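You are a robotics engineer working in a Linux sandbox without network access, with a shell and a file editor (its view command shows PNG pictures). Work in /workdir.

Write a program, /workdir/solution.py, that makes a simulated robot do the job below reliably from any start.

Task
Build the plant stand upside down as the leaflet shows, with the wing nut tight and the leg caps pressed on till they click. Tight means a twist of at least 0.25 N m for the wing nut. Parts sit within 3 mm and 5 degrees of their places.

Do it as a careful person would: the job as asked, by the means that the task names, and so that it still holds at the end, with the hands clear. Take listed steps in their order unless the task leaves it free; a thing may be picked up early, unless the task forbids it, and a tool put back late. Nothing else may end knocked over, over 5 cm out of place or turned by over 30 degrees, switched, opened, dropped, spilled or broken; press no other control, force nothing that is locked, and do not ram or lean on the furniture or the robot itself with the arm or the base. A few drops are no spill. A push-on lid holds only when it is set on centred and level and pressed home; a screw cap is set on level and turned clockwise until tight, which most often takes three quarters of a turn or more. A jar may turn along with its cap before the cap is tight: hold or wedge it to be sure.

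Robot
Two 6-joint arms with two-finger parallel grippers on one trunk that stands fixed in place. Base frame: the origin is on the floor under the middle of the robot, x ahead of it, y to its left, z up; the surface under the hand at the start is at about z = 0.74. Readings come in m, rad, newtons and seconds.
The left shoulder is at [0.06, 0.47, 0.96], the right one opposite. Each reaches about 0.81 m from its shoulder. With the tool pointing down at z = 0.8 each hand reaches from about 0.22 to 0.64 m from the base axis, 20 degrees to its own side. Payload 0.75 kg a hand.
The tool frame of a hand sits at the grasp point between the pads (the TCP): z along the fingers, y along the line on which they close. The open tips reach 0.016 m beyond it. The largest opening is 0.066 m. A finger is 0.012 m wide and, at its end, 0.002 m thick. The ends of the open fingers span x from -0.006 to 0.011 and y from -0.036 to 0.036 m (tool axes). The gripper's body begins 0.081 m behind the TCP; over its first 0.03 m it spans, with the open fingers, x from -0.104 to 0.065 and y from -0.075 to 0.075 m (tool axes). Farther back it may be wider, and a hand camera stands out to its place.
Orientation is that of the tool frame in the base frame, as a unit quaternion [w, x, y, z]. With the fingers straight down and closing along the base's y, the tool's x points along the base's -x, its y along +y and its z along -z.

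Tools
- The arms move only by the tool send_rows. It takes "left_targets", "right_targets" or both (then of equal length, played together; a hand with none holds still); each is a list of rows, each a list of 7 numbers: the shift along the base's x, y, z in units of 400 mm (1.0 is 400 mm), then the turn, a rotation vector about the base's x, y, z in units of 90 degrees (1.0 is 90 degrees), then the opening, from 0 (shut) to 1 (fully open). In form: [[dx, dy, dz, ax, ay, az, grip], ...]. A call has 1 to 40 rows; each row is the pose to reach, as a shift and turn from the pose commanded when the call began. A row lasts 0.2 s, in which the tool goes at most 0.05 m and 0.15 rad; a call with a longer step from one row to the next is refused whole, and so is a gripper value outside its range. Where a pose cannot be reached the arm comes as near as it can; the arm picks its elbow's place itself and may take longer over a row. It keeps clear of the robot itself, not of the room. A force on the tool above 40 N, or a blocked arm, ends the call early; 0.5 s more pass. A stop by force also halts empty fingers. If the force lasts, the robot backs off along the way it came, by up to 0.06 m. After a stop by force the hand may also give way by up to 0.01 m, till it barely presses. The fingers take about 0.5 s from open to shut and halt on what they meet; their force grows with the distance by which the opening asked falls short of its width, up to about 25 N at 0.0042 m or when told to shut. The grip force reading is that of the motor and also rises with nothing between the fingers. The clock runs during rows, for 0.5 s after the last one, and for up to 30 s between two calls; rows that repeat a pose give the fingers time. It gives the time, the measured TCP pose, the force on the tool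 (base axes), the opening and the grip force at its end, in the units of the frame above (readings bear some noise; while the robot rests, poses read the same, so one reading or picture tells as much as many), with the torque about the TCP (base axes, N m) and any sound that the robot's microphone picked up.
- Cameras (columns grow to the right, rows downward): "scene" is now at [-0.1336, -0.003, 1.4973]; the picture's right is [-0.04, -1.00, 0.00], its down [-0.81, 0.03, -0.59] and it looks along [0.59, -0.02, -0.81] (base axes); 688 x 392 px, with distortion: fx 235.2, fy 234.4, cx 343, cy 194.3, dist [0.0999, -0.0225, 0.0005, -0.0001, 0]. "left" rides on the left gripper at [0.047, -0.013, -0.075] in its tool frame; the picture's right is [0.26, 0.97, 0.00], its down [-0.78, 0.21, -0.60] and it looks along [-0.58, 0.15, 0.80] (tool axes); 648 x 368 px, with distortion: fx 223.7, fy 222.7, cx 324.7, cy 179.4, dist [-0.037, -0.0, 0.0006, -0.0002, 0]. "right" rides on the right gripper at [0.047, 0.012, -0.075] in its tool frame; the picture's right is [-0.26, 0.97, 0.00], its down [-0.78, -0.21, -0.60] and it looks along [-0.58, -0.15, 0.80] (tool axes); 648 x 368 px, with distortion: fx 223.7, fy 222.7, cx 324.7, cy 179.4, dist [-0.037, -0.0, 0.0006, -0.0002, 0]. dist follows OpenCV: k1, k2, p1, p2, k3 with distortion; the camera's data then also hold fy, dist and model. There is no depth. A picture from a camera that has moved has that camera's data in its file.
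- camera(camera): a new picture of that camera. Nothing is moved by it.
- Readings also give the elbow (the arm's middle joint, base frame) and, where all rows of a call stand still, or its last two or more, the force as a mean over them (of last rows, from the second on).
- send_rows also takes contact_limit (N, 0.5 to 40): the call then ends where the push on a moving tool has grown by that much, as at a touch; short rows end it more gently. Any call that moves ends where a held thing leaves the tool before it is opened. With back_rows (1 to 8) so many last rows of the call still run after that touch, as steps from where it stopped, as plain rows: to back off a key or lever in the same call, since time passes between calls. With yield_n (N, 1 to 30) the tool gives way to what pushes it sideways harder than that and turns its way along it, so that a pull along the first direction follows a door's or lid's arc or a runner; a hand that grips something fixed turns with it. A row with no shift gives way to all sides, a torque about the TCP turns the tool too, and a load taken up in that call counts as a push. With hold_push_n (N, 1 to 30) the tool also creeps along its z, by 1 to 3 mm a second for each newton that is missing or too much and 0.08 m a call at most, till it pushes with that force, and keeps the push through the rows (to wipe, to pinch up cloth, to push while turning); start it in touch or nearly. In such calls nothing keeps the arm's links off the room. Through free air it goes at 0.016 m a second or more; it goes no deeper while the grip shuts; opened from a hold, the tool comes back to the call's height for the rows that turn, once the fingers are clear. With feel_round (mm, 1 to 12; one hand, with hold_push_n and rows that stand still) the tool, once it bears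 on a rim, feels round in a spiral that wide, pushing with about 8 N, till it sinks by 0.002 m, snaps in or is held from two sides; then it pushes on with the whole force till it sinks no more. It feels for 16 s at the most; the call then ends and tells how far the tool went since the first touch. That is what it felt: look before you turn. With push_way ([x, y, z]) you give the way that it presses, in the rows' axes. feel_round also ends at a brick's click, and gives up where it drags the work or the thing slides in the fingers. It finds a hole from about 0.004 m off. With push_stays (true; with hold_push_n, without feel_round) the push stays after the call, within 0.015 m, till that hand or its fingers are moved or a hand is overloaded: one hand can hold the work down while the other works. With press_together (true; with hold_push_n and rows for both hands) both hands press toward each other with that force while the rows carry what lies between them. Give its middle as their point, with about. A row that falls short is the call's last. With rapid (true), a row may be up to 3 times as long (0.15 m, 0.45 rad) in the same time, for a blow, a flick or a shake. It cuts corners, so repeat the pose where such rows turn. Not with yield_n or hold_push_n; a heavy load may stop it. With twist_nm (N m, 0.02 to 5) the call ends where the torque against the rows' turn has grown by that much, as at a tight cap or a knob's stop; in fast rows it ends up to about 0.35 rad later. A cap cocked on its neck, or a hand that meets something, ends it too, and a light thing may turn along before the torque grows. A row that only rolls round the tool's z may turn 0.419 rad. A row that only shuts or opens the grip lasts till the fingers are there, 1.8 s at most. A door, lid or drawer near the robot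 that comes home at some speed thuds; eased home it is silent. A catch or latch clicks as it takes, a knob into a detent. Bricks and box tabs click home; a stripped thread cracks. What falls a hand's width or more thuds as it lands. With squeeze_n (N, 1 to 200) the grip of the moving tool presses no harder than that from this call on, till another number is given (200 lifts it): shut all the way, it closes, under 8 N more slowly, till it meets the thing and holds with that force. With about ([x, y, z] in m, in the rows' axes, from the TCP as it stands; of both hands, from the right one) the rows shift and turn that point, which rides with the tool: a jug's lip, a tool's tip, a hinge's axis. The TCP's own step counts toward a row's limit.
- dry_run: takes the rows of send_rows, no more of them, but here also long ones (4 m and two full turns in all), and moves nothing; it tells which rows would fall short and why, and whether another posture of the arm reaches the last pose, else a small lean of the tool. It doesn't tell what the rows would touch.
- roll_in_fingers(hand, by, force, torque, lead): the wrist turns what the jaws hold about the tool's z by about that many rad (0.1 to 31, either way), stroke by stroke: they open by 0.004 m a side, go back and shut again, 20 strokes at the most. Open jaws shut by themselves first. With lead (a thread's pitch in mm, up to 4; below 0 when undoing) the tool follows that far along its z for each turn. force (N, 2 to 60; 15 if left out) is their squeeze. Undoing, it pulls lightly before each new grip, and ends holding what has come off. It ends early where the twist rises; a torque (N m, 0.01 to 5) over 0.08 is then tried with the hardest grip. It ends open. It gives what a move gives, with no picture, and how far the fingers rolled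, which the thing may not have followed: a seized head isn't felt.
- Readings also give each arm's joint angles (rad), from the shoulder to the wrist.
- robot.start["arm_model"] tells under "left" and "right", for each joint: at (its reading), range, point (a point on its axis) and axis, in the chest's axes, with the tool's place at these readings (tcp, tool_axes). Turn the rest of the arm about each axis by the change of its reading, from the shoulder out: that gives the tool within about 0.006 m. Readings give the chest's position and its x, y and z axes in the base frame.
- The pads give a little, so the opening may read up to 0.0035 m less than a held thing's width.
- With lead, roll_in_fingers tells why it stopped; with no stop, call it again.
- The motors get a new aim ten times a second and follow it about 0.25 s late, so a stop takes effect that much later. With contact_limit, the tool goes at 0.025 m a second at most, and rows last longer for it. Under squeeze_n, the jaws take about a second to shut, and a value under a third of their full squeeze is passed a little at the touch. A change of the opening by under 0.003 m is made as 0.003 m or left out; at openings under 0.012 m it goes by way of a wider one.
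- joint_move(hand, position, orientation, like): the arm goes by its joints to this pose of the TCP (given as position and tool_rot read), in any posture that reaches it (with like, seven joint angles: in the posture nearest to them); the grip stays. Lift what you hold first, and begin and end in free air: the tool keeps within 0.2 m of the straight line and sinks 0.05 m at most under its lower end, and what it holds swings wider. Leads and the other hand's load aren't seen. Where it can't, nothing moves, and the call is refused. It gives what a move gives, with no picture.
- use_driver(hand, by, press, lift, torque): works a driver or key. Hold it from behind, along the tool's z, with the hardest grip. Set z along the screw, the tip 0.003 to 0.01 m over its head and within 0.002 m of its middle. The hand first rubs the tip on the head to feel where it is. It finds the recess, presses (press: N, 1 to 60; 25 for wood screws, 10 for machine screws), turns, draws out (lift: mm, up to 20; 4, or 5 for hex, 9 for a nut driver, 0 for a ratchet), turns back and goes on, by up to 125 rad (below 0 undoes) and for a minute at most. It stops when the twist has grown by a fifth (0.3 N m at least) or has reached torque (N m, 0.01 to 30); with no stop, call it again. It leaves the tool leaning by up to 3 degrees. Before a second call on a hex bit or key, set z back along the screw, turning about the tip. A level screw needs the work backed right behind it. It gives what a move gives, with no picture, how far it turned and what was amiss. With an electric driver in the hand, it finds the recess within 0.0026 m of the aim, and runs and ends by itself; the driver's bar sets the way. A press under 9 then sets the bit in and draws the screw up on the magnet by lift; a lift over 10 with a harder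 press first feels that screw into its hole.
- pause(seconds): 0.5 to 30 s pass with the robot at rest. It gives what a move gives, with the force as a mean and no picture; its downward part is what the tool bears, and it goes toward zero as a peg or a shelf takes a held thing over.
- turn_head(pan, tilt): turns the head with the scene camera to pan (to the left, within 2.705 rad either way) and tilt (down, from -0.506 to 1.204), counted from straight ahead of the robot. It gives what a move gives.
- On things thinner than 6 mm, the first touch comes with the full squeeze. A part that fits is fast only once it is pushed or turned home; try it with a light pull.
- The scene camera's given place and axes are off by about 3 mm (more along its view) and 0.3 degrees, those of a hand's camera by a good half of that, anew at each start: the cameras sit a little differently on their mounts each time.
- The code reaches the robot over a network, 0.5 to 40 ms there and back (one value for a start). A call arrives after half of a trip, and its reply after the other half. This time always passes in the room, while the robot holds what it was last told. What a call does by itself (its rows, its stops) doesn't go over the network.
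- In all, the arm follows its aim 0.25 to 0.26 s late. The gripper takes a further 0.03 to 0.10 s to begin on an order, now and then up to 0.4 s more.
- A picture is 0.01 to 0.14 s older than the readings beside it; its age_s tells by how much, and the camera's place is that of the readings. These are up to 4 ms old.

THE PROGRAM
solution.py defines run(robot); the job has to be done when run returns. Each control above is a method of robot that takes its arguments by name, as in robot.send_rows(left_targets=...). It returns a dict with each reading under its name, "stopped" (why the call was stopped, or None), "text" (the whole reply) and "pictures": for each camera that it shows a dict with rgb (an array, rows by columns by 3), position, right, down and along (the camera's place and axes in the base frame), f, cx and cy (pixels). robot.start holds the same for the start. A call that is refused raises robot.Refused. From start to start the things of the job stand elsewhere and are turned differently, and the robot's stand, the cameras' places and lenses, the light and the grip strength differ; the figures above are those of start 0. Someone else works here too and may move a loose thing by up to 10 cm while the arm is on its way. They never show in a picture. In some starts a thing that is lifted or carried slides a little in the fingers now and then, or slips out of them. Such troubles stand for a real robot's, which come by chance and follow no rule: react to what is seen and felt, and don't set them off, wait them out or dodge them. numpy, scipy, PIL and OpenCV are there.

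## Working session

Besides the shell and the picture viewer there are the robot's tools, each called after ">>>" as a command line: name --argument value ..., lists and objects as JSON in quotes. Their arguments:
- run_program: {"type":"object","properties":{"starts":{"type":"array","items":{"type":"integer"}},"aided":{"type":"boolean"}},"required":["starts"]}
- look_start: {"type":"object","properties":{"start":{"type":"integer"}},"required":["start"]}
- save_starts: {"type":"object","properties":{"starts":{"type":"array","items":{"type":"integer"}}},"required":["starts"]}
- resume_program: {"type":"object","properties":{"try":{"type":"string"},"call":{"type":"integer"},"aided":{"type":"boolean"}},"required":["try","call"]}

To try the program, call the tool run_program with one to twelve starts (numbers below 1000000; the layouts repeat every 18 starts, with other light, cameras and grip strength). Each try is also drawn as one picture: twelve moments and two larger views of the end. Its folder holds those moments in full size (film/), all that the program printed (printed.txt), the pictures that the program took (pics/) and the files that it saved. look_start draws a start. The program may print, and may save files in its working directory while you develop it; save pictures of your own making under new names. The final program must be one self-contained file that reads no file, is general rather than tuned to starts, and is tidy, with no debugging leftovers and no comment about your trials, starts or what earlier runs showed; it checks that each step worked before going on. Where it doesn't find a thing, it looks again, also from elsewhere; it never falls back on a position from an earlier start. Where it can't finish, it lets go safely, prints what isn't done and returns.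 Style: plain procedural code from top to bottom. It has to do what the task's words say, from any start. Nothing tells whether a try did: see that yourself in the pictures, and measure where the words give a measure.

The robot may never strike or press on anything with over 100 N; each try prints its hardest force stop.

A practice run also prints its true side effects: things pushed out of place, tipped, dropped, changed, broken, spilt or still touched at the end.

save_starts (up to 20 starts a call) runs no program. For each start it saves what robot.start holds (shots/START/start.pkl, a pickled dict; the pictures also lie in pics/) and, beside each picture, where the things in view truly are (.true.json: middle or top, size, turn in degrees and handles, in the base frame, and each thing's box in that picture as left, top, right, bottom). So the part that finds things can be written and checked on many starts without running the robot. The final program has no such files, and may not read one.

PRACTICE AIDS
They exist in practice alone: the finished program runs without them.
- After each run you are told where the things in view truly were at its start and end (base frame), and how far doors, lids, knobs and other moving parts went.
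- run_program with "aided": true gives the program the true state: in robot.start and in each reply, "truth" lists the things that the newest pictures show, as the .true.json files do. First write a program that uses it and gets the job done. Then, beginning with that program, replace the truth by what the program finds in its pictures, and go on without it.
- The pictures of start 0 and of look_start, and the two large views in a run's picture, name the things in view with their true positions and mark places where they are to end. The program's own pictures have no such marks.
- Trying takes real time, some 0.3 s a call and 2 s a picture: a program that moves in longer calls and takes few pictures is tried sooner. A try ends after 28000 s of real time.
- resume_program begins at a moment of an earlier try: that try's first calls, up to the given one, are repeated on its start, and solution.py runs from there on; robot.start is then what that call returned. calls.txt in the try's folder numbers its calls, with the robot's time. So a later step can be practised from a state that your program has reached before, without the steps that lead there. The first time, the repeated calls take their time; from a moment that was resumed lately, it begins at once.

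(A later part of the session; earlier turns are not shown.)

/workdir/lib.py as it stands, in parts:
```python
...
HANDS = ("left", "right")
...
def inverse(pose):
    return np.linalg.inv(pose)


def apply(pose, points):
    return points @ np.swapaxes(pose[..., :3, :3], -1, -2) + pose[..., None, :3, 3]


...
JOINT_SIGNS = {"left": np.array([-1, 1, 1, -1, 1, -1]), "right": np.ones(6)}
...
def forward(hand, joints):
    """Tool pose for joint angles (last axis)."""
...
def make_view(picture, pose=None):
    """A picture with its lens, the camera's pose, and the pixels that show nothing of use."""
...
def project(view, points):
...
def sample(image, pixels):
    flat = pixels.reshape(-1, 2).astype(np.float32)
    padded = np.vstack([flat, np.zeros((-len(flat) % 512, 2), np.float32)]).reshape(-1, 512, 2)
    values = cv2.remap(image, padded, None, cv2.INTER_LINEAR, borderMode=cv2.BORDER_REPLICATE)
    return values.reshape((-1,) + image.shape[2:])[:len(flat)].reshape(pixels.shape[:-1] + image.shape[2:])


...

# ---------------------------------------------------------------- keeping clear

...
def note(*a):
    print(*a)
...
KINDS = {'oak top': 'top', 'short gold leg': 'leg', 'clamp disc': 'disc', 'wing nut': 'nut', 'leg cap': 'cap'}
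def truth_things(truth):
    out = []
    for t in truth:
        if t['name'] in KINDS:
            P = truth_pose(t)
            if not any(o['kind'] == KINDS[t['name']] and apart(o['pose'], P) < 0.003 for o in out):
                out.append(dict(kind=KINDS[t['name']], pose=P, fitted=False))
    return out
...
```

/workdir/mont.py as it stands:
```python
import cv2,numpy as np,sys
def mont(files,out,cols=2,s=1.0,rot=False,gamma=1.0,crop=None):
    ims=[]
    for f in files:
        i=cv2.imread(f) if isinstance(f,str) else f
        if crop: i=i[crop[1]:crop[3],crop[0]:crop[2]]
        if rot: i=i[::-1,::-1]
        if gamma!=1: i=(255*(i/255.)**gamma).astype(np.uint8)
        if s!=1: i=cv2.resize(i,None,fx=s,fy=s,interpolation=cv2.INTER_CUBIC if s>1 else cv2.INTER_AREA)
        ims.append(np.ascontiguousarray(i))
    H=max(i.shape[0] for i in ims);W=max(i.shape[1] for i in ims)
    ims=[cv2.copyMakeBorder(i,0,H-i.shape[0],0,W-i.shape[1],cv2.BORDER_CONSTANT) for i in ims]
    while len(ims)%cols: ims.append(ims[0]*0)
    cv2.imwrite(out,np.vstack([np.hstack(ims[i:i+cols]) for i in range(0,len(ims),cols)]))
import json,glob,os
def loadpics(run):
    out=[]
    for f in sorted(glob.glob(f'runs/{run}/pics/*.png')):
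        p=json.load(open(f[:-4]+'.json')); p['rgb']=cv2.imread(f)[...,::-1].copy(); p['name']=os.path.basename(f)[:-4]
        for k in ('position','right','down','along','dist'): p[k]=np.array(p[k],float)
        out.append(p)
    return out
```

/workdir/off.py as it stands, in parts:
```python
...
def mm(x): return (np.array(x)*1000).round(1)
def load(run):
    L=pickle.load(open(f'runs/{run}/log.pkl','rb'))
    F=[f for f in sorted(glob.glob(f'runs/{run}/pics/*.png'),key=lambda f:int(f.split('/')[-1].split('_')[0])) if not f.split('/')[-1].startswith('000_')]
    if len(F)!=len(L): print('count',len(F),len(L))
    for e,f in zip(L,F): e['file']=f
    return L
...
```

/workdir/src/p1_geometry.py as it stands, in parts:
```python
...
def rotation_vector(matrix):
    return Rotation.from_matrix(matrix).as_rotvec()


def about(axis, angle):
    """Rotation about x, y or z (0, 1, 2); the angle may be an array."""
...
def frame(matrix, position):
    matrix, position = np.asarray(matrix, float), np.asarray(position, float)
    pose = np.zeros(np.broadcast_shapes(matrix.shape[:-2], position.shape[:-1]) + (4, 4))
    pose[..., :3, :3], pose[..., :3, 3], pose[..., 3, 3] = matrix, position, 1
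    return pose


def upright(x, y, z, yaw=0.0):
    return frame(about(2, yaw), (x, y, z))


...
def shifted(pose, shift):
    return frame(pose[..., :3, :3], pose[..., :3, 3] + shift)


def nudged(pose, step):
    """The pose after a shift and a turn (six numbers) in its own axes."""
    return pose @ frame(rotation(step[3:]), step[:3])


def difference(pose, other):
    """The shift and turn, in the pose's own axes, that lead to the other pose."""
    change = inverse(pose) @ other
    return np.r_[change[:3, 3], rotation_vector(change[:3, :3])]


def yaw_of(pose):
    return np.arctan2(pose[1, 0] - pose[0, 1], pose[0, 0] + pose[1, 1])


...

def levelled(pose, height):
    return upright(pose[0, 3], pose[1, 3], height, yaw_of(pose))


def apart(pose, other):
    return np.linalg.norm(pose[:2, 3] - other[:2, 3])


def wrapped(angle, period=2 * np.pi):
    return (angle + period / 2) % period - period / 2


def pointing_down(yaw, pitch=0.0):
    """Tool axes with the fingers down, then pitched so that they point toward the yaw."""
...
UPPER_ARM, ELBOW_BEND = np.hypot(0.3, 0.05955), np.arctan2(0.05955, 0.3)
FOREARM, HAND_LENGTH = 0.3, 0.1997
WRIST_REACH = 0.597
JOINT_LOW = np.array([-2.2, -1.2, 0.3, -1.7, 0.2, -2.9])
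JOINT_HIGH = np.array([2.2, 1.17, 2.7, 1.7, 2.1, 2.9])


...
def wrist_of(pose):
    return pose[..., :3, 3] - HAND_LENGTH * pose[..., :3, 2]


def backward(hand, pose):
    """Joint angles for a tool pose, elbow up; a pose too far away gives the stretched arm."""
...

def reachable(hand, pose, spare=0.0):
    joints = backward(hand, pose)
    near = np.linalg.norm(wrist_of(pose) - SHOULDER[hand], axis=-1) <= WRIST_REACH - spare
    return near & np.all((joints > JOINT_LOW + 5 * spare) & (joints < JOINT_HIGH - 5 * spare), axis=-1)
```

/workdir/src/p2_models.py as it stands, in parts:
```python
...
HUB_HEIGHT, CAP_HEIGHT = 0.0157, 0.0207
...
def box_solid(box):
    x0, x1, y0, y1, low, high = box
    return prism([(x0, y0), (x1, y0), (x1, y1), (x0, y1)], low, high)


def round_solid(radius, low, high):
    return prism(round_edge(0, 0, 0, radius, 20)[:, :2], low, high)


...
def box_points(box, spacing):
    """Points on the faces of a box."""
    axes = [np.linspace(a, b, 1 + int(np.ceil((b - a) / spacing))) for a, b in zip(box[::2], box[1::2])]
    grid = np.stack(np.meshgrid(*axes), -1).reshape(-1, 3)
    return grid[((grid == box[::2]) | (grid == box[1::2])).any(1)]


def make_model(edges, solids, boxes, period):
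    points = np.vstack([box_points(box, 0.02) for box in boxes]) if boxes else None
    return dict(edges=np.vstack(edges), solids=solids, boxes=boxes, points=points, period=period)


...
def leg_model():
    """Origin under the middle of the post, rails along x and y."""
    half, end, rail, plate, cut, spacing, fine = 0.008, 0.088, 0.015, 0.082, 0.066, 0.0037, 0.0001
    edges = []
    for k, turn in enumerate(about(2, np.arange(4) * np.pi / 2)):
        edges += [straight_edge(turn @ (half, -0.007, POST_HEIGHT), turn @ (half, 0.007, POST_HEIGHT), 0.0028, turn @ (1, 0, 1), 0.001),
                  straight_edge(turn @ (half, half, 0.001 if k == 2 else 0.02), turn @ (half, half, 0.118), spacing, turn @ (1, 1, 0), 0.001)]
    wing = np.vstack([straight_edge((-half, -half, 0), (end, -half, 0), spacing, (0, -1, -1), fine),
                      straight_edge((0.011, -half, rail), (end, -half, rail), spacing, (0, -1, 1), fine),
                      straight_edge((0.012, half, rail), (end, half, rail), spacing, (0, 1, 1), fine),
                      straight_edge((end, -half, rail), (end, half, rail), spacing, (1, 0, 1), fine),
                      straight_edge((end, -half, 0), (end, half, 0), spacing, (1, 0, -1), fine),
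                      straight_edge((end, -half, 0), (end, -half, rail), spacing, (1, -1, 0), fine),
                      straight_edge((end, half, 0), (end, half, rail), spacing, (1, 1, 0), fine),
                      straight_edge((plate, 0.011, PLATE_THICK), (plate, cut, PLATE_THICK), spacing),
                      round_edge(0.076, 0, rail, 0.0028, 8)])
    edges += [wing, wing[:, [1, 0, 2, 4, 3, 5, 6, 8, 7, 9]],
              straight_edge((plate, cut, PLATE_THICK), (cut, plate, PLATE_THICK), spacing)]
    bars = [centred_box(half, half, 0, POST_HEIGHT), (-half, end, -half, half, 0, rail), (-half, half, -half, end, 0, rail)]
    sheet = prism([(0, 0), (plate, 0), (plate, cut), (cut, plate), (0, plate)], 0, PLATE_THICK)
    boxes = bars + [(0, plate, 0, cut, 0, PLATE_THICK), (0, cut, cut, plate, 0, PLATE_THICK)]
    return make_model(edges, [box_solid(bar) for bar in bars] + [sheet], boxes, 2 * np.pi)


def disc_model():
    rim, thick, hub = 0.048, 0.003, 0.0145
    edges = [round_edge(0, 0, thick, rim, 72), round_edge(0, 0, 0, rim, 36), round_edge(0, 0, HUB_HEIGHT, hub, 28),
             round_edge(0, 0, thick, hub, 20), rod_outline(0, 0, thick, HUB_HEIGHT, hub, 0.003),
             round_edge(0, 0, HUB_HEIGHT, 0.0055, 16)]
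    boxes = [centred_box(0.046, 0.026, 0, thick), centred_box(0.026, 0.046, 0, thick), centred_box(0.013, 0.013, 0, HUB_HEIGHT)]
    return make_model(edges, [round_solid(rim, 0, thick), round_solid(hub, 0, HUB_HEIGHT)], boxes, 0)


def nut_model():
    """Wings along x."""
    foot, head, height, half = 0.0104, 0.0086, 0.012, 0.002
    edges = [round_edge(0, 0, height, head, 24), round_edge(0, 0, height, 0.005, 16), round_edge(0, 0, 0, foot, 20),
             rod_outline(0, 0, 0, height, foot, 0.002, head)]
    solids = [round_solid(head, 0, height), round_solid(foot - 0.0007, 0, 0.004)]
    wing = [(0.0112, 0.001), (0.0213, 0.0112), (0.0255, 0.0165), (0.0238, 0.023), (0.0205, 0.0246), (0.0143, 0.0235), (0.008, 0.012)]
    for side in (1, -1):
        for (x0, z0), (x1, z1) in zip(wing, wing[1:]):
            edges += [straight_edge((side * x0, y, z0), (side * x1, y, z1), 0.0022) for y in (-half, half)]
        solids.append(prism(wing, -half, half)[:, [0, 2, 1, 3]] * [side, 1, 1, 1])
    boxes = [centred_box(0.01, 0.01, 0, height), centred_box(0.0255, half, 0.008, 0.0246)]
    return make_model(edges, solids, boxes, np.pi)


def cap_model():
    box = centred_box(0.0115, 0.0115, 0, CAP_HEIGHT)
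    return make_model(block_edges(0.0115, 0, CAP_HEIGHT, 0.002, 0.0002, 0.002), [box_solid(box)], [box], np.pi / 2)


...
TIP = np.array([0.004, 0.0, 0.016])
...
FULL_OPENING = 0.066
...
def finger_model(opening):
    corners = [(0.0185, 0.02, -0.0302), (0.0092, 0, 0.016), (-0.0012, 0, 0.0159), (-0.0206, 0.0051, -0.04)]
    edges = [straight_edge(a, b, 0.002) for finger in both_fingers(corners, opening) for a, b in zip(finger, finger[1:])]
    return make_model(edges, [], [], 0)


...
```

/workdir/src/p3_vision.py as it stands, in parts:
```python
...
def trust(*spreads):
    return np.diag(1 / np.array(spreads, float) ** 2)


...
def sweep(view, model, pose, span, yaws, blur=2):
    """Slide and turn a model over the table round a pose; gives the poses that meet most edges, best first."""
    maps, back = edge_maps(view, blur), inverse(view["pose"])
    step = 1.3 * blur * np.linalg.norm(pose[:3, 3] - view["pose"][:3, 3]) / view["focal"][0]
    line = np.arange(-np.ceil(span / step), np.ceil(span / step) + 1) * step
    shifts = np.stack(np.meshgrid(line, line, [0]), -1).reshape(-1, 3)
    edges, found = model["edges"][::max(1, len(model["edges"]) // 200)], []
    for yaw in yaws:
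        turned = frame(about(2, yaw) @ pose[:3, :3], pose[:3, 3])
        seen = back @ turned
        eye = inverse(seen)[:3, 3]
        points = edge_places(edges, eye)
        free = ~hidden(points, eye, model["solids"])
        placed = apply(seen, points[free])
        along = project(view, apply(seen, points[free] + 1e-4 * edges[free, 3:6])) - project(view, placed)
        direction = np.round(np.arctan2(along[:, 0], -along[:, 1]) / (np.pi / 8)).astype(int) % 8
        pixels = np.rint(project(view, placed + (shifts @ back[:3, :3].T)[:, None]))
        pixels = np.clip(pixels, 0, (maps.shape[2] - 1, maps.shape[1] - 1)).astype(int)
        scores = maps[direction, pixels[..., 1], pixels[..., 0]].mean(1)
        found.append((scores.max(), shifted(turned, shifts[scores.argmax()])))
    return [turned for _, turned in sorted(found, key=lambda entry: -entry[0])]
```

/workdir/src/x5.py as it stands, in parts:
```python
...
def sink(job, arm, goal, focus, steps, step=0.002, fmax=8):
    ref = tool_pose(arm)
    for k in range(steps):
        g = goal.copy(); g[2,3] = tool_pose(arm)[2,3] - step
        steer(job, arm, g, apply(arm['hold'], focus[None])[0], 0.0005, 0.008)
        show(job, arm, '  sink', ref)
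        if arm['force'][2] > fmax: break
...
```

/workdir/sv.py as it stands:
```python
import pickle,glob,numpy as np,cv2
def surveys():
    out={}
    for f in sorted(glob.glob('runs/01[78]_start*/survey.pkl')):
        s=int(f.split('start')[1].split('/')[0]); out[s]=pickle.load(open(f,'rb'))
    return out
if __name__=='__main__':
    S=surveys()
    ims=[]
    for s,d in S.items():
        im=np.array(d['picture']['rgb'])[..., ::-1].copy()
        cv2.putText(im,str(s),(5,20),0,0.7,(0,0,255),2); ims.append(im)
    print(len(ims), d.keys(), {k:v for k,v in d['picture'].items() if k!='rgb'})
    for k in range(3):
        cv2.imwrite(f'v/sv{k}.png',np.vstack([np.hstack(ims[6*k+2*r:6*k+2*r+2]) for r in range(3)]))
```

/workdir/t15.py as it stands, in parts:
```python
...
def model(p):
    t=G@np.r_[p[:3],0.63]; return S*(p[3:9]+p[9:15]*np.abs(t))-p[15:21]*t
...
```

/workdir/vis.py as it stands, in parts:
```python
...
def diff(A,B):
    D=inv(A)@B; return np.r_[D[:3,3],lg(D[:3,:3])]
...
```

View /workdir/v/sv0.png

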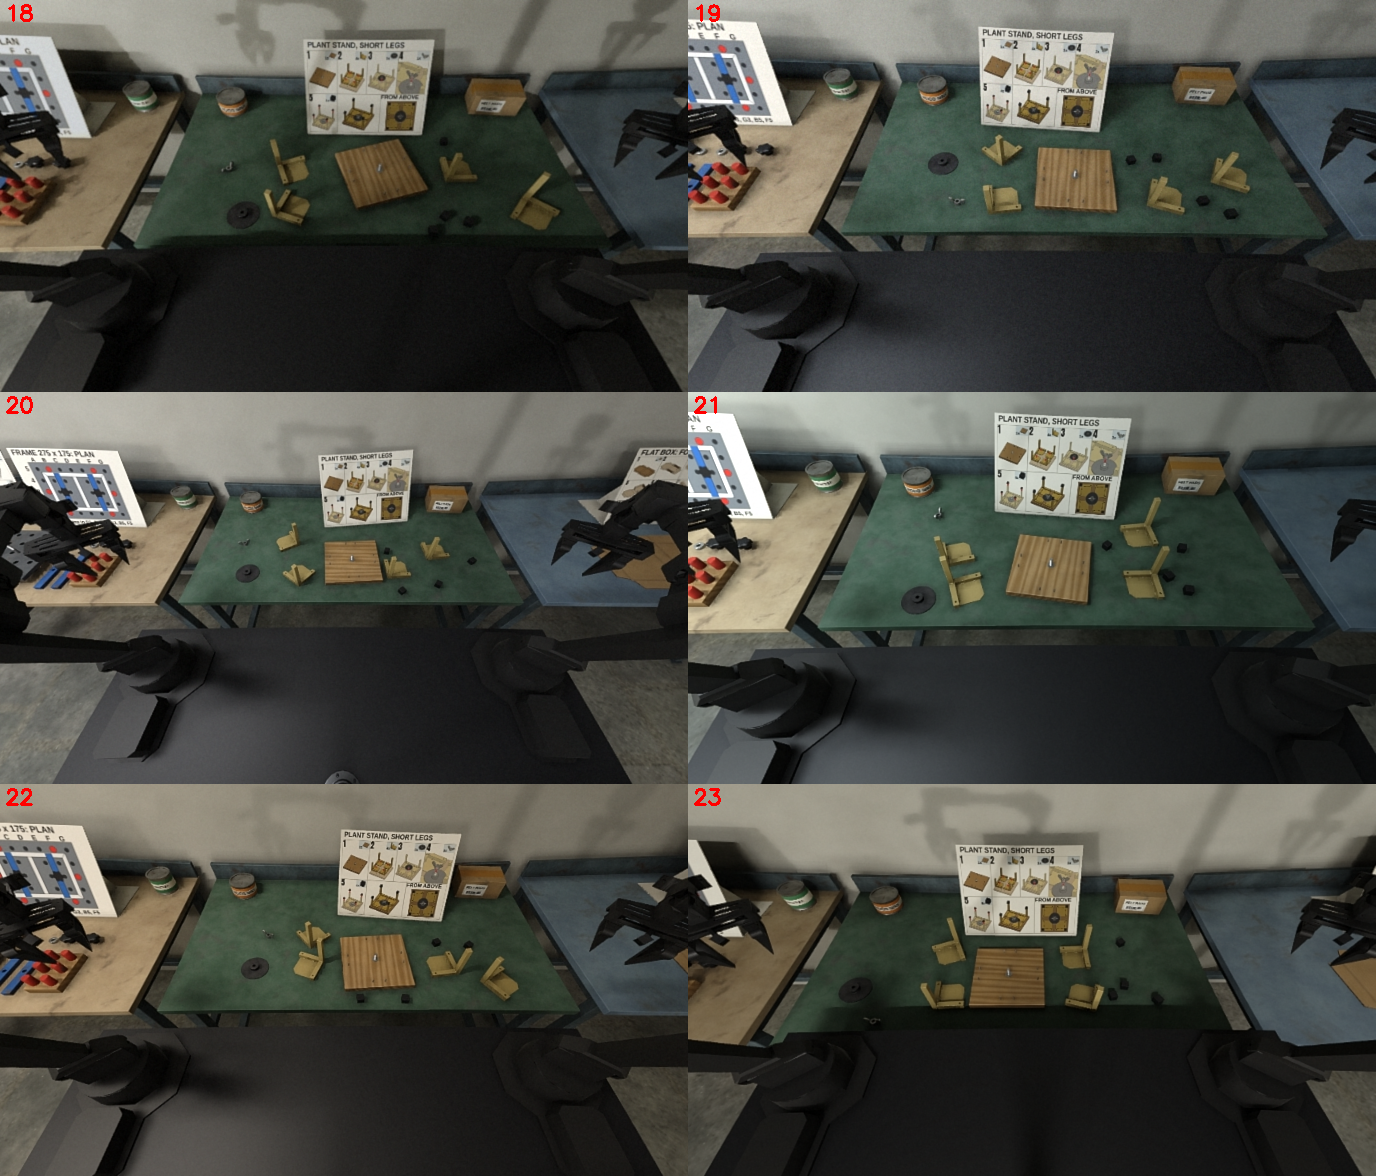

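View /workdir/v/sv1.png

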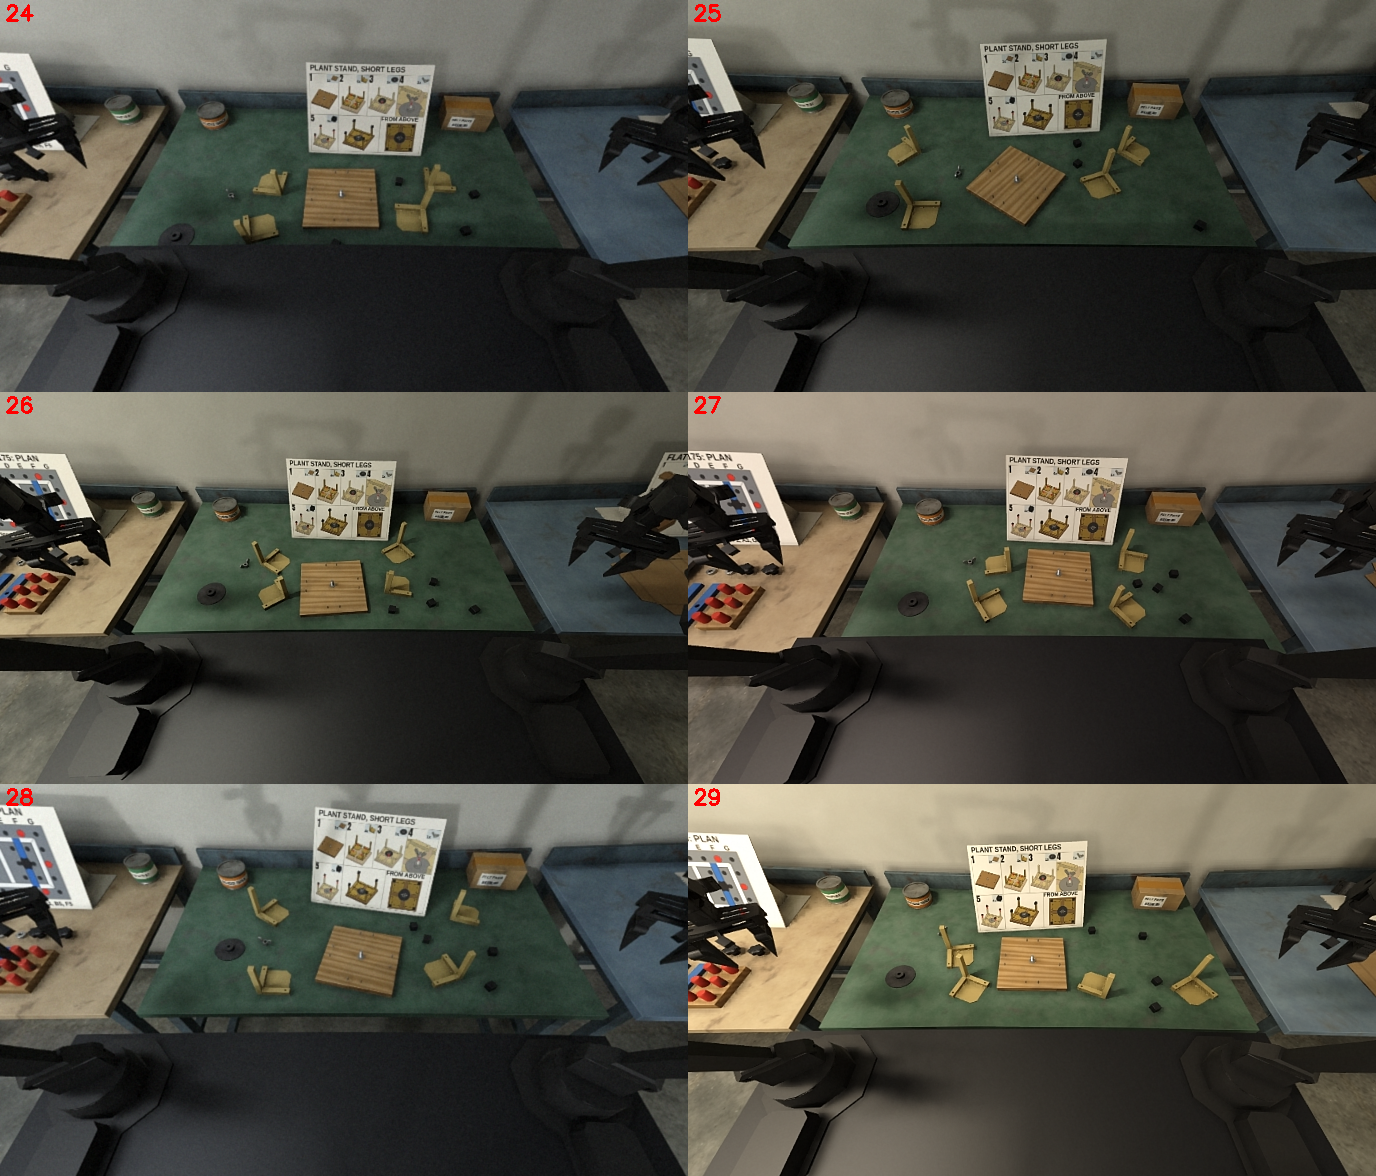

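View /workdir/v/sv2.png

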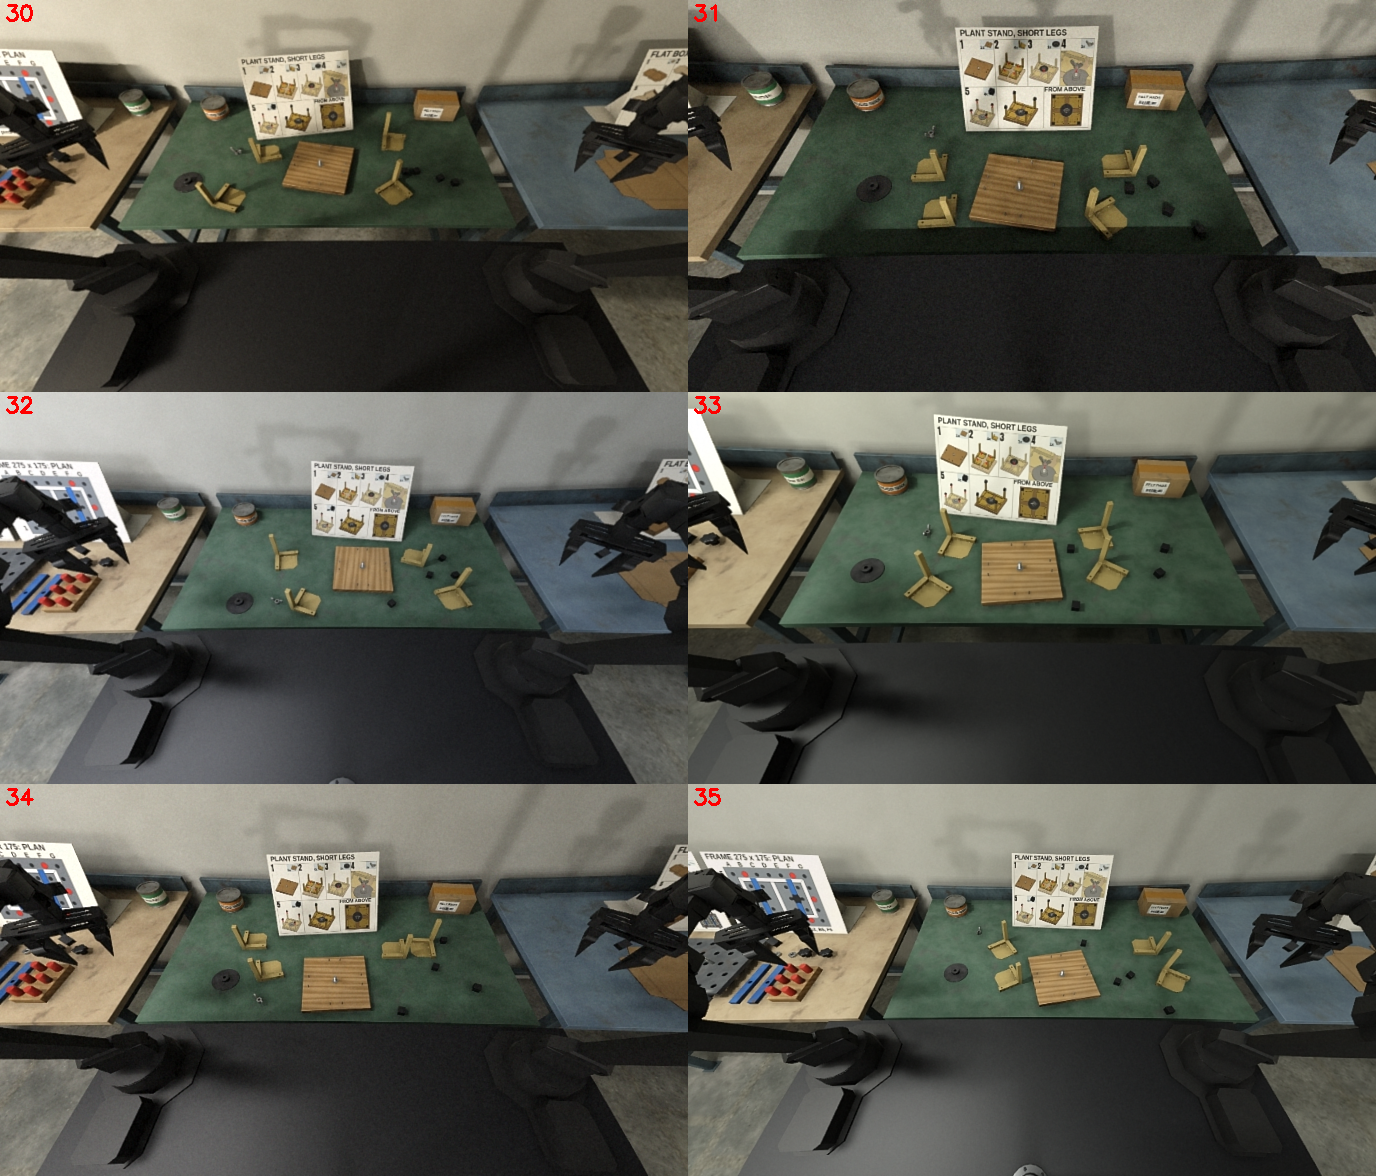

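```bash
cd /workdir; cat > c1.py <<'E'
from off import *
from sv import surveys
S=surveys()
def chroma(im):
    L=np.log(im+6.0); return np.dstack([L[...,0]-L[...,1], L[...,2]-L[...,1], L[...,1]])
for s,d in S.items():
    v=make_view(d['picture']); C=chroma(v['image']); B=inverse(v['pose'])
    g=np.stack(np.meshgrid(np.linspace(.35,.7,20),np.linspace(-.5,.5,40),[.74]),-1).reshape(-1,3)
    t=np.median(sample(C,project(v,apply(B,g))),0)
    o={}
    for th in truth_things(d['start']):
        P={'top':[(.05,.05,0),(-.05,.03,0),(0.02,-.06,0)],'leg':[(.045,.045,.002),(0,0,.1)],'disc':[(.03,0,.003),(-.03,0,.003)],'nut':[(0,0,.008)],'cap':[(0,0,.012)]}[th['kind']]
        o.setdefault(th['kind'],[]).extend(sample(C,project(v,apply(B@th['pose'],np.array(P,float))))-t)
    print(s,t.round(2),' '.join(k+str(np.median(o[k],0).round(2)) for k in sorted(o)))
d=S[18]
for t in d['start']: print({k:v for k,v in t.items() if k not in('box',)})
E
python c1.py | cut -c1-220
```

```text
18 [-0.21 -0.26  4.13] cap[ 0.19  0.17 -1.18] disc[ 0.22  0.21 -0.52] leg[ 0.35 -0.29  0.19] nut[ 0.16  0.13 -0.05] top[ 0.44 -0.18  0.3 ]
19 [-0.25 -0.16  4.53] cap[ 0.23  0.17 -1.24] disc[ 0.23  0.21 -0.53] leg[ 0.35 -0.3   0.23] nut[ 0.21  0.12 -0.04] top[ 0.44 -0.2   0.25]
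20 [-0.22 -0.19  4.44] cap[ 0.16  0.15 -1.18] disc[ 0.24  0.21 -0.42] leg[ 0.34 -0.31  0.25] nut[ 0.12  0.08 -0.32] top[ 0.44 -0.22  0.36]
21 [-0.27 -0.18  4.51] cap[ 0.2   0.17 -1.25] disc[ 0.22  0.19 -0.53] leg[ 0.35 -0.3   0.24] nut[ 0.14  0.11 -0.1 ] top[ 0.45 -0.21  0.31]
22 [-0.18 -0.26  4.45] cap[ 0.18  0.11 -1.24] disc[ 0.22  0.19 -0.48] leg[ 0.34 -0.29  0.14] nut[ 0.12  0.08 -0.35] top[ 0.45 -0.26  0.22]
23 [-0.2  -0.25  4.12] cap[ 0.2   0.2  -0.84] disc[ 0.21  0.18 -0.71] leg[ 0.34 -0.29  0.52] nut[ 0.22  0.05 -0.82] top[ 0.45 -0.25  0.41]
24 [-0.25 -0.17  4.37] cap[ 0.22  0.21 -1.06] disc[ 0.24  0.22 -0.56] leg[ 0.35 -0.29  0.33] nut[ 0.18  0.11 -0.07] top[ 0.43 -0.19  0.33]
25 [-0.22 -0.25  4.21] cap[ 0.22  0.22 -1.17] disc[ 0.21  0.18 -0.75] leg[ 0.35 -0.29  0.38] nut[ 0.17  0.13 -0.25] top[ 0.44 -0.18  0.39]
26 [-0.21 -0.27  4.46] cap[ 0.19  0.17 -1.16] disc[ 0.22  0.19 -0.69] leg[ 0.33 -0.28  0.15] nut[ 0.05  0.02 -0.5 ] top[ 0.42 -0.19  0.37]
27 [-0.13 -0.27  4.49] cap[ 0.21  0.2  -1.21] disc[ 0.23  0.19 -0.75] leg[ 0.31 -0.29  0.31] nut[ 0.17  0.14 -0.21] top[ 0.42 -0.22  0.26]
28 [-0.26 -0.17  4.38] cap[ 0.17  0.11 -1.1 ] disc[ 0.2   0.18 -0.4 ] leg[ 0.36 -0.29  0.32] nut[ 0.12  0.09 -0.36] top[ 0.45 -0.21  0.34]
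29 [-0.14 -0.32  4.69] cap[ 0.12  0.1  -1.1 ] disc[ 0.2   0.18 -0.52] leg[ 0.3  -0.24  0.36] nut[ 0.25 -0.33 -0.23] top[ 0.41 -0.22  0.25]
30 [-0.17 -0.31  4.32] cap[ 0.12  0.13 -1.25] disc[0.26 0.08 0.01] leg[ 0.32 -0.26  0.32] nut[0.16 0.16 0.13] top[ 0.43 -0.21  0.45]
31 [-0.2  -0.25  4.3 ] cap[ 0.23  0.2  -0.79] disc[ 0.23  0.22 -0.71] leg[ 0.34 -0.25  0.52] nut[ 0.2   0.18 -0.01] top[ 0.44 -0.24  0.43]
32 [-0.22 -0.14  4.64] cap[ 0.13  0.11 -1.29] disc[ 0.21  0.17 -0.55] leg[ 0.32 -0.25  0.24] nut[ 0.14  0.12 -0.13] top[ 0.4  -0.19  0.27]
33 [-0.22 -0.25  4.56] cap[ 0.2   0.2  -1.06] disc[ 0.22  0.2  -0.45] leg[ 0.33 -0.26  0.37] nut[ 0.14  0.09 -0.35] top[ 0.41 -0.17  0.36]
34 [-0.2  -0.21  4.52] cap[ 0.2   0.17 -1.12] disc[ 0.22  0.19 -0.62] leg[ 0.33 -0.27  0.35] nut[0.2  0.13 0.  ] top[ 0.42 -0.19  0.36]
35 [-0.21 -0.2   4.68] cap[ 0.11  0.08 -1.32] disc[ 0.18  0.15 -0.48] leg[ 0.32 -0.29  0.21] nut[ 0.04  0.02 -0.47] top[ 0.41 -0.2   0.31]
{'name': 'oak top', 'centre': [0.486, -0.124, 0.764], 'size': [0.236, 0.236, 0.048], 'yaw': 17.0, 'tilt': 0, 'foot_top_z': [0.74, 0.788]}
{'name': 'short gold leg', 'centre': [0.348, 0.148, 0.8], 'size': [0.096, 0.096, 0.12], 'yaw': -111.0, 'tilt': 0, 'foot_top_z': [0.74, 0.86]}
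{'name': 'short gold leg', 'centre': [0.325, -0.563, 0.8], 'size': [0.096, 0.096, 0.12], 'yaw': 140.0, 'tilt': 0, 'foot_top_z': [0.74, 0.86]}
{'name': 'short gold leg', 'centre': [0.499, -0.385, 0.8], 'size': [0.096, 0.096, 0.12], 'yaw': -90.0, 'tilt': 0, 'foot_top_z': [0.74, 0.86]}
{'name': 'short gold leg', 'centre': [0.495, 0.159, 0.8], 'size': [0.096, 0.096, 0.12], 'yaw': -159.0, 'tilt': 0, 'foot_top_z': [0.74, 0.86]}
{'name': 'clamp disc', 'centre': [0.326, 0.296, 0.748], 'size': [0.096, 0.096, 0.016], 'yaw': 9.0, 'tilt': 0, 'foot_top_z': [0.74, 0.756]}
{'name': 'leg cap', 'centre': [0.295, -0.368, 0.75], 'size': [0.023, 0.023, 0.021], 'yaw': -114.0, 'tilt': 0, 'foot_top_z': [0.74, 0.761]}
{'name': 'leg cap', 'centre': [0.266, -0.261, 0.75], 'size': [0.023, 0.023, 0.021], 'yaw': -3.0, 'tilt': 0, 'foot_top_z': [0.74, 0.761]}
{'name': 'leg cap', 'centre': [0.315, -0.306, 0.75], 'size': [0.023, 0.023, 0.021], 'yaw': 44.0, 'tilt': 0, 'foot_top_z': [0.74, 0.761]}
{'name': 'leg cap', 'centre': [0.626, -0.364, 0.75], 'size': [0.023, 0.023, 0.021], 'yaw': 89.0, 'tilt': 0, 'foot_top_z': [0.74, 0.761]}
{'name': 'wing nut', 'centre': [0.502, 0.375, 0.753], 'size': [0.051, 0.021, 0.025], 'yaw': -33.0, 'tilt': 0, 'foot_top_z': [0.74, 0.765]}
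```

```bash
cd /workdir; cat > c2.py <<'E'
from off import *
for s in range(6):
    d=pickle.load(open(f'shots/{s}/start.pkl','rb'))
    for h in HANDS:
        q=np.delete(d[h+'_joint angles'],2)*JOINT_SIGNS[h]; P=forward(h,q)
        print(s,h,d[h+'_joint angles'],mm(P[:3,3]-d[h+'_position']), d['chest position'] if 'chest position' in d else '')
print([k for k in d.keys()])
print(d['text'])
print([t for t in d.get('truth',[]) if t['name'] in('leaflet',)])
from sv import surveys
for s,d in list(surveys().items())[:3]: print([(t['name'],t['centre'],t['size'],t['yaw'],t['tilt']) for t in d['start'] if t['name'] not in KINDS])
E
python c2.py | cut -c1-400; ls runs | tail -5; ls runs/015_start16
```

```text
0 left [0.976, 0.661, 0.0, 0.702, 0.0, 1.796, 0.974] [-0.2  0.3 -0.1] [-0.0002, -0.0001, 0.96]
0 right [0.162, 0.056, 0.0, 1.723, 0.0, 1.375, 0.159] [-0.4 -0.2 -0.3] [-0.0002, -0.0001, 0.96]
1 left [-0.314, 0.105, 0.0, 1.854, -0.002, 1.22, -0.314] [ 0.1 -0.3  0.3] [-0.0001, -0.0, 0.9599]
1 right [0.284, -0.096, 0.0, 1.742, 0.0, 1.503, 0.283] [-0.1 -0.4  0.2] [-0.0001, -0.0, 0.9599]
2 left [0.949, 0.499, 0.0, 1.126, -0.002, 1.531, 0.949] [ 0.2  0.3 -0. ] [-0.0002, -0.0002, 0.9599]
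2 right [0.536, 0.127, 0.0, 1.511, 0.0, 1.513, 0.534] [-0.   0.4  0.8] [-0.0002, -0.0002, 0.9599]
3 left [1.08, 0.475, 0.0, 0.904, 0.002, 1.777, 1.08] [ 0.1  0.3 -0.3] [0.0, -0.0002, 0.9601]
3 right [0.686, 0.042, 0.0, 1.573, 0.002, 1.538, 0.688] [-0.  -0.4 -0.6] [0.0, -0.0002, 0.9601]
4 left [1.002, 0.75, 0.0, 0.771, 0.0, 1.635, 0.998] [-0.5  0.1  0.3] [0.0001, -0.0, 0.9599]
4 right [0.653, -0.115, 0.0, 1.637, -0.002, 1.628, 0.651] [ 0.2 -0.1 -0.1] [0.0001, -0.0, 0.9599]
5 left [0.904, 0.286, 0.0, 1.248, 0.002, 1.62, 0.902] [-0.7  0.   0.6] [0.0002, -0.0002, 0.96]
5 right [0.883, 0.173, 0.0, 1.4, 0.0, 1.583, 0.883] [-0.1 -0.1 -0.2] [0.0002, -0.0002, 0.96]
['stopped', 'text', 'time', 'left_position', 'left_tool_rot', 'left_ft_force', 'left_wrist_torque', 'left_opening', 'left_grasp_force', 'left_joint angles', 'left_elbow', 'right_position', 'right_tool_rot', 'right_ft_force', 'right_wrist_torque', 'right_opening', 'right_grasp_force', 'right_joint angles', 'right_elbow', 'chest position', 'chest axes', 'head pan, tilt', 'pictures', 'arm_model']
time: 0.0
left_position: [0.3319, 0.1247, 1.0418]
left_tool_rot: [-0.003, 0.0, 1.0, 0.004]
left_ft_force: [0.4, -0.4, 0.6]
left_wrist_torque: [-0.01, -0.02, -0.02]
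left_opening: 0.066
left_grasp_force: 0.0
left_joint angles: [0.904, 0.286, 0.0, 1.248, 0.002, 1.62, 0.902]
left_elbow: [0.1482, 0.358, 1.231]
right_position: [0.3187, -0.1551, 1.0451]
right_tool_rot: [-0.003, 0.0, 1.0, -0.004]
right_ft_force: [-0.7, -0.4, -0.4]
right_wrist_torque: [-0.02, -0.02, 0.01]
right_opening: 0.066
right_grasp_force: 0.1
right_joint angles: [0.883, 0.173, 0.0, 1.4, 0.0, 1.583, 0.883]
right_elbow: [0.13, -0.3849, 1.2451]
chest position: [0.0002, -0.0002, 0.96]
chest axes: [[1.0, -0.0002, 0.0], [0.0002, 1.0, 0.0], [0.0, 0.0, 1.0]]
head pan, tilt: [0.305, 0.96]
[]
[]
[('leaflet', [0.794, -0.037, 0.873], [0.42, 0.193, 0.265], -95.0, 0)]
[]
018_start31
018_start32
018_start33
018_start34
018_start35
calls.txt
film
film.png
log.pkl
pics
printed.txt
solution.py
```

```bash
cd /workdir; mkdir -p old; cp -r src old/src1; python - <<'E'
import re
p='src/p1_geometry.py'; s=open(p).read()
s=s.replace('''WRIST_REACH = 0.597
JOINT_LOW = np.array([-2.2, -1.2, 0.3, -1.7, 0.2, -2.9])
JOINT_HIGH = np.array([2.2, 1.17, 2.7, 1.7, 2.1, 2.9])
''','''JOINT_LOW = np.array([-2.2, -1.2, 0.55, -2.6, 0.2, -2.98])
JOINT_HIGH = np.array([2.2, 1.19, 2.9, 2.6, 2.15, 2.98])
''')
i=s.index('def reachable')
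s=s[:i]+'''def reachable(arm, poses, spare=0.0):
    """Whether the joints can take these tool poses with some radians to spare."""
    readings = backward(arm["hand"], poses) - arm["offsets"]
    return np.all((readings > JOINT_LOW + spare) & (readings < JOINT_HIGH - spare), axis=-1)


def varied(joints):
    """The joint angles, followed by six copies with one joint turned by 0.1 mrad."""
    return joints[..., None, :] + np.vstack([np.zeros(6), 1e-4 * np.eye(6)])


'''
s=s.replace('''def levelled(pose, height):
    return upright(pose[0, 3], pose[1, 3], height, yaw_of(pose))
''','''def levelled(pose, height):
    return upright(pose[0, 3], pose[1, 3], height, yaw_of(pose))


def place_of(pose, point):
    return pose[..., :3, :3] @ np.asarray(point, float) + pose[..., :3, 3]


def turned(pose, yaw, point):
    """The pose after a turn about the vertical through one of its points."""
    pivot = place_of(pose, point)
    return shifted(upright(0, 0, 0, yaw) @ shifted(pose, -pivot), pivot)
''')
open(p,'w').write(s)

p='src/p2_models.py'; s=open(p).read()
s=s.replace('''def make_model(edges, solids, boxes, period):
    points = np.vstack([box_points(box, 0.02) for box in boxes]) if boxes else None
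    return dict(edges=np.vstack(edges), solids=solids, boxes=boxes, points=points, period=period)
''','''def make_model(edges, solids, boxes, period=0.0, middle=(0, 0, 0)):
    """The period is the turn about z after which the part looks the same."""
    points = np.vstack([box_points(box, 0.02) for box in boxes]) if boxes else None
    return dict(edges=np.vstack(edges), solids=solids, boxes=boxes, points=points, period=period, middle=np.array(middle, float))
''')
s=s.replace("[box_solid(bar) for bar in bars] + [sheet], boxes, 2 * np.pi)","[box_solid(bar) for bar in bars] + [sheet], boxes, 2 * np.pi, (0.036, 0.036, 0.005))")
s=s.replace("round_solid(hub, 0, HUB_HEIGHT)], boxes, 0)","round_solid(hub, 0, HUB_HEIGHT)], boxes)")
s=s.replace("return make_model(edges, solids, boxes, np.pi)","return make_model(edges, solids, boxes, np.pi, (0, 0, 0.01))")
s=s.replace("[box_solid(box)], [box], np.pi / 2)","[box_solid(box)], [box], np.pi / 2, (0, 0, CAP_HEIGHT / 2))")
s=s.replace("return make_model(edges, [], [], 0)","return make_model(edges, [], [])")
open(p,'w').write(s)

p='src/p3_vision.py'; s=open(p).read()
s=s.replace('''        turned = frame(about(2, yaw) @ pose[:3, :3], pose[:3, 3])
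        seen = back @ turned
''','''        trial = turned(pose, yaw, model["middle"])
        seen = back @ trial
''').replace('''shifted(turned, shifts[scores.argmax()])))
    return [turned for _, turned in sorted''','''shifted(trial, shifts[scores.argmax()])))
    return [trial for _, trial in sorted''')
open(p,'w').write(s)
E
cat > src/p4_motion.py <<'E'
# ---------------------------------------------------------------- moving an arm
# "offsets" turn the joint readings into true angles. Gravity and friction leave each joint
# short of its aim, so the aim leads by as much; "bias" is what experience adds to that for
# either way of turning. "burden" is a mass at a place in the tool frame, below zero for a push.

LINK_MASSES = (0.53, 0.54, 0.21)
FRICTION = np.array([2.6, 11.3, 6.0, 1.9, 3.4, 3.0]) * 1e-3
LOAD_FRICTION = np.array([0.0, 1.8, 0.4, 0.6, 0.3, 0.0]) * 1e-3
SOFTNESS = np.array([23.0, 5.3, 3.1, 17.7, 8.1, 84.0]) * 1e-3
SHOULDER_STRENGTH = 8.3
NO_BURDEN = (0.0, np.zeros(3))


class Setback(Exception):
    """A step did not work and has to be taken up afresh."""


def take_readings(job, reply):
    """The joint angles are coarse, so they are touched up to agree with the tool's position."""
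    for hand in HANDS:
        joints = np.delete(reply[hand + "_joint angles"], 2) * JOINT_SIGNS[hand]
        places = forward(hand, varied(joints))[:, :3, 3]
        slopes = (places[1:] - places[0]) / 1e-4
        touch_up = slopes @ np.linalg.solve(slopes.T @ slopes + 0.05 * np.eye(3), reply[hand + "_position"] - places[0])
        job[hand].update(joints=joints + np.clip(touch_up, -0.0015, 0.0015), opening=reply[hand + "_opening"],
                         twist=abs(reply[hand + "_wrist_torque"][2]))
        job[hand].update(force=np.array(reply.get(hand + "_mean force", reply[hand + "_ft_force"])), torque=np.array(reply[hand + "_wrist_torque"]), raw=joints)  #D
    job["heard"] += "".join(line for line in reply["text"].splitlines() if line.startswith("heard"))
    job["calls"] = job.get("calls", -1) + 1  #D
    for line in reply["text"].split("\n"):  #D
        if not line.startswith(("time", "left_", "right_", "left joints", "right joints", "chest", "head", "stops so far")): note("TEXT", line)  #D


def true_joints(arm):
    return arm["joints"] + arm["offsets"]


def tool_pose(arm):
    return forward(arm["hand"], true_joints(arm))


def gravity_torque(hand, joints, burden):
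    joints = varied(joints)
    poses = forward(hand, joints)
    moment = (LINK_MASSES[0] * UPPER_ARM * np.cos(joints[..., 1] + ELBOW_BEND) + LINK_MASSES[1] * wrist_of(poses)[..., 2]
              + LINK_MASSES[2] * poses[..., 2, 3] + burden[0] * place_of(poses, burden[1])[..., 2])
    return 9.81 * (moment[..., :1] - moment[..., 1:]) / 1e-4


def overloaded(hand, joints, burden):
    """Whether the shoulder is too weak to rise in this posture; it can still hold and sink."""
    return gravity_torque(hand, joints, burden)[..., 1] > SHOULDER_STRENGTH


def aim_for(arm, joints, sides):
    """The aim that brings the joints to these true angles from the given sides, or rests them there."""
    torque = gravity_torque(arm["hand"], joints, arm["burden"])
    down, up = arm["bias"]
    aim = (joints - arm["offsets"] - SOFTNESS * torque + (up + down) / 2
           + sides * (FRICTION + LOAD_FRICTION * np.abs(torque) + (up - down) / 2))
    return np.clip(aim, JOINT_LOW - 0.02, JOINT_HIGH + 0.025)


def take_charge(job, arm):
    """Command the arm to stay where it is, so that its aim is known."""
    aim, hand = aim_for(arm, true_joints(arm), 0), arm["hand"]
    pose = forward(hand, aim)
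    try:
        take_readings(job, job["robot"].joint_move(
            hand=hand, position=pose[:3, 3].tolist(), like=np.insert(aim * JOINT_SIGNS[hand], 2, 0).tolist(),
            orientation=np.roll(Rotation.from_matrix(pose[:3, :3]).as_quat(), 1).tolist()))
        arm["aim"] = aim
    except job["robot"].Refused as refusal:
        note("REFUSED", refusal)  #D
        arm["aim"] = arm["joints"]


def send_aims(job, arm, aims, pace=0.025):
    """Run the arm through these joint aims, at most pace metres a row."""
    hand, track = arm["hand"], [arm["aim"]]
    for aim in aims:
        step = difference(*forward(hand, np.array([track[-1], aim])))
        count = int(1 + max(np.linalg.norm(step[:3]) / pace, np.linalg.norm(step[3:]) / 0.12, np.abs(aim - track[-1]).max() / 0.14))
        track += list(np.linspace(track[-1], aim, count + 1)[1:])
    for first in range(1, len(track), 40):
        part = np.array(track[first:first + 40])
        origin, poses = forward(hand, arm["aim"]), forward(hand, part)
        rows = np.c_[(poses[:, :3, 3] - origin[:3, 3]) / 0.4, rotation_vector(poses[:, :3, :3] @ origin[:3, :3].T) / (np.pi / 2),
                     np.full(len(part), arm["grip"])]
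        reply = job["robot"].send_rows(**{hand + "_targets": rows.tolist()})
        take_readings(job, reply)
        arm["aim"] = part[-1]
        if reply["stopped"]:
            if arm["opening"] < 0.004:
                arm["burden"] = NO_BURDEN
            take_charge(job, arm)
            raise Setback("the %s arm was stopped: %s" % (hand, reply["stopped"]))


def follow(job, arm, track, pace=0.025, free=True):
    """Move through these true joint angles and rest there. A joint that starts or turns back
    first takes up its slack. A move through free air improves the bias."""
    last, sides, aims = true_joints(arm), np.zeros(6), []
    for joints in track:
        ways = np.where(np.abs(joints - last) > 4e-4, np.sign(joints - last), sides)
        if not aims or np.any(ways[1:3] != sides[1:3]):
            aims.append(aim_for(arm, last, ways))
        aims.append(aim_for(arm, joints, ways))
        last, sides = joints, ways
    send_aims(job, arm, aims + aims[-1:] * 2 + [aim_for(arm, last, 0)], pace)
    short = last - true_joints(arm)
    if free and np.abs(short).max() > 0.05:
        note("short", short)  #D
        take_charge(job, arm)
        raise Setback("the %s arm fell short of its goal" % arm["hand"])
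    if free:
        arm["bias"] = np.clip(arm["bias"] + 0.5 * np.clip(short, -0.008, 0.008) * [sides < 0, sides > 0], -0.015, 0.015)
    LAGS.append((arm["hand"], arm["burden"][0], free, len(track), sides, short))  #D


def glide(job, arm, goal, pace=0.02, free=True):
    """Move the tool in a straight line."""
    start = tool_pose(arm)
    step = difference(start, goal)
    count = int(1 + max(np.linalg.norm(step[:3]) / 0.012, np.linalg.norm(step[3:]) / 0.1))
    track = backward(arm["hand"], np.array([nudged(start, step * share) for share in np.linspace(0, 1, count + 1)[1:]]))
    if np.abs(np.diff(np.vstack([true_joints(arm), track]), axis=0)).max() > 1:
        raise Setback("the %s wrist would have to turn over" % arm["hand"])
    follow(job, arm, np.clip(track, JOINT_LOW + arm["offsets"], JOINT_HIGH + arm["offsets"]), pace, free)


def steer(job, arm, goal, focus, height_spread=0.0006, tilt_spread=0.008, free=True):
    """One small move that brings the focus (tool frame) to its goal with as few joints as will do."""
    hand, joints = arm["hand"], true_joints(arm)
    poses = forward(hand, varied(joints))
    errors = np.c_[place_of(goal, focus) - place_of(poses, focus), rotation_vector(goal[:3, :3] @ np.swapaxes(poses[:, :3, :3], 1, 2))]
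    errors /= (0.0002, 0.0002, height_spread, tilt_spread, tilt_spread, 0.003)
    slopes = (errors[0] - errors[1:]).T / 1e-4
    spreads = np.array([0.02, 0.012, 0.03, 0.02, 0.04, 0.08])
    while True:
        step = np.linalg.solve(slopes.T @ slopes + trust(*spreads), slopes.T @ errors[0])
        worth = np.abs(step) / 0.0008
        worth[(arm["joints"] + step < JOINT_LOW - 0.01) & (step < 0)] = 0
        if step[1] < 0 and overloaded(hand, joints, arm["burden"]):
            worth[1] = 0
        worth[spreads < 1e-6] = 1
        if worth.min() >= 1:
            break
        spreads[worth.argmin()] = 1e-7
    follow(job, arm, [joints + step], 0.02, free)


def settle(job, arm, goal, focus=TIP, within=0.001, free=True):
    """Close in on a pose by the joint readings."""
    for _ in range(4):
        pose = tool_pose(arm)
        error, turn = place_of(goal, focus) - place_of(pose, focus), rotation_vector(goal[:3, :3] @ pose[:3, :3].T)
        if np.linalg.norm(error * (1, 1, 0.4)) < within and np.linalg.norm(turn * (1, 1, 5)) < 30 * within:
            break
        steer(job, arm, goal, focus, free=free)


def set_opening(job, arm, opening):
    grip = min(1.0, opening / FULL_OPENING)
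    if grip != arm["grip"]:
        arm["grip"] = grip
        send_aims(job, arm, [arm["aim"]] * 4)


E
python - <<'E'
s=open('/workdir/old/src1/p4_motion.py').read()
print(s[s.index('# ---------------------------------------------------------------- keeping clear'):][:10])
E
```

```text
# --------
```

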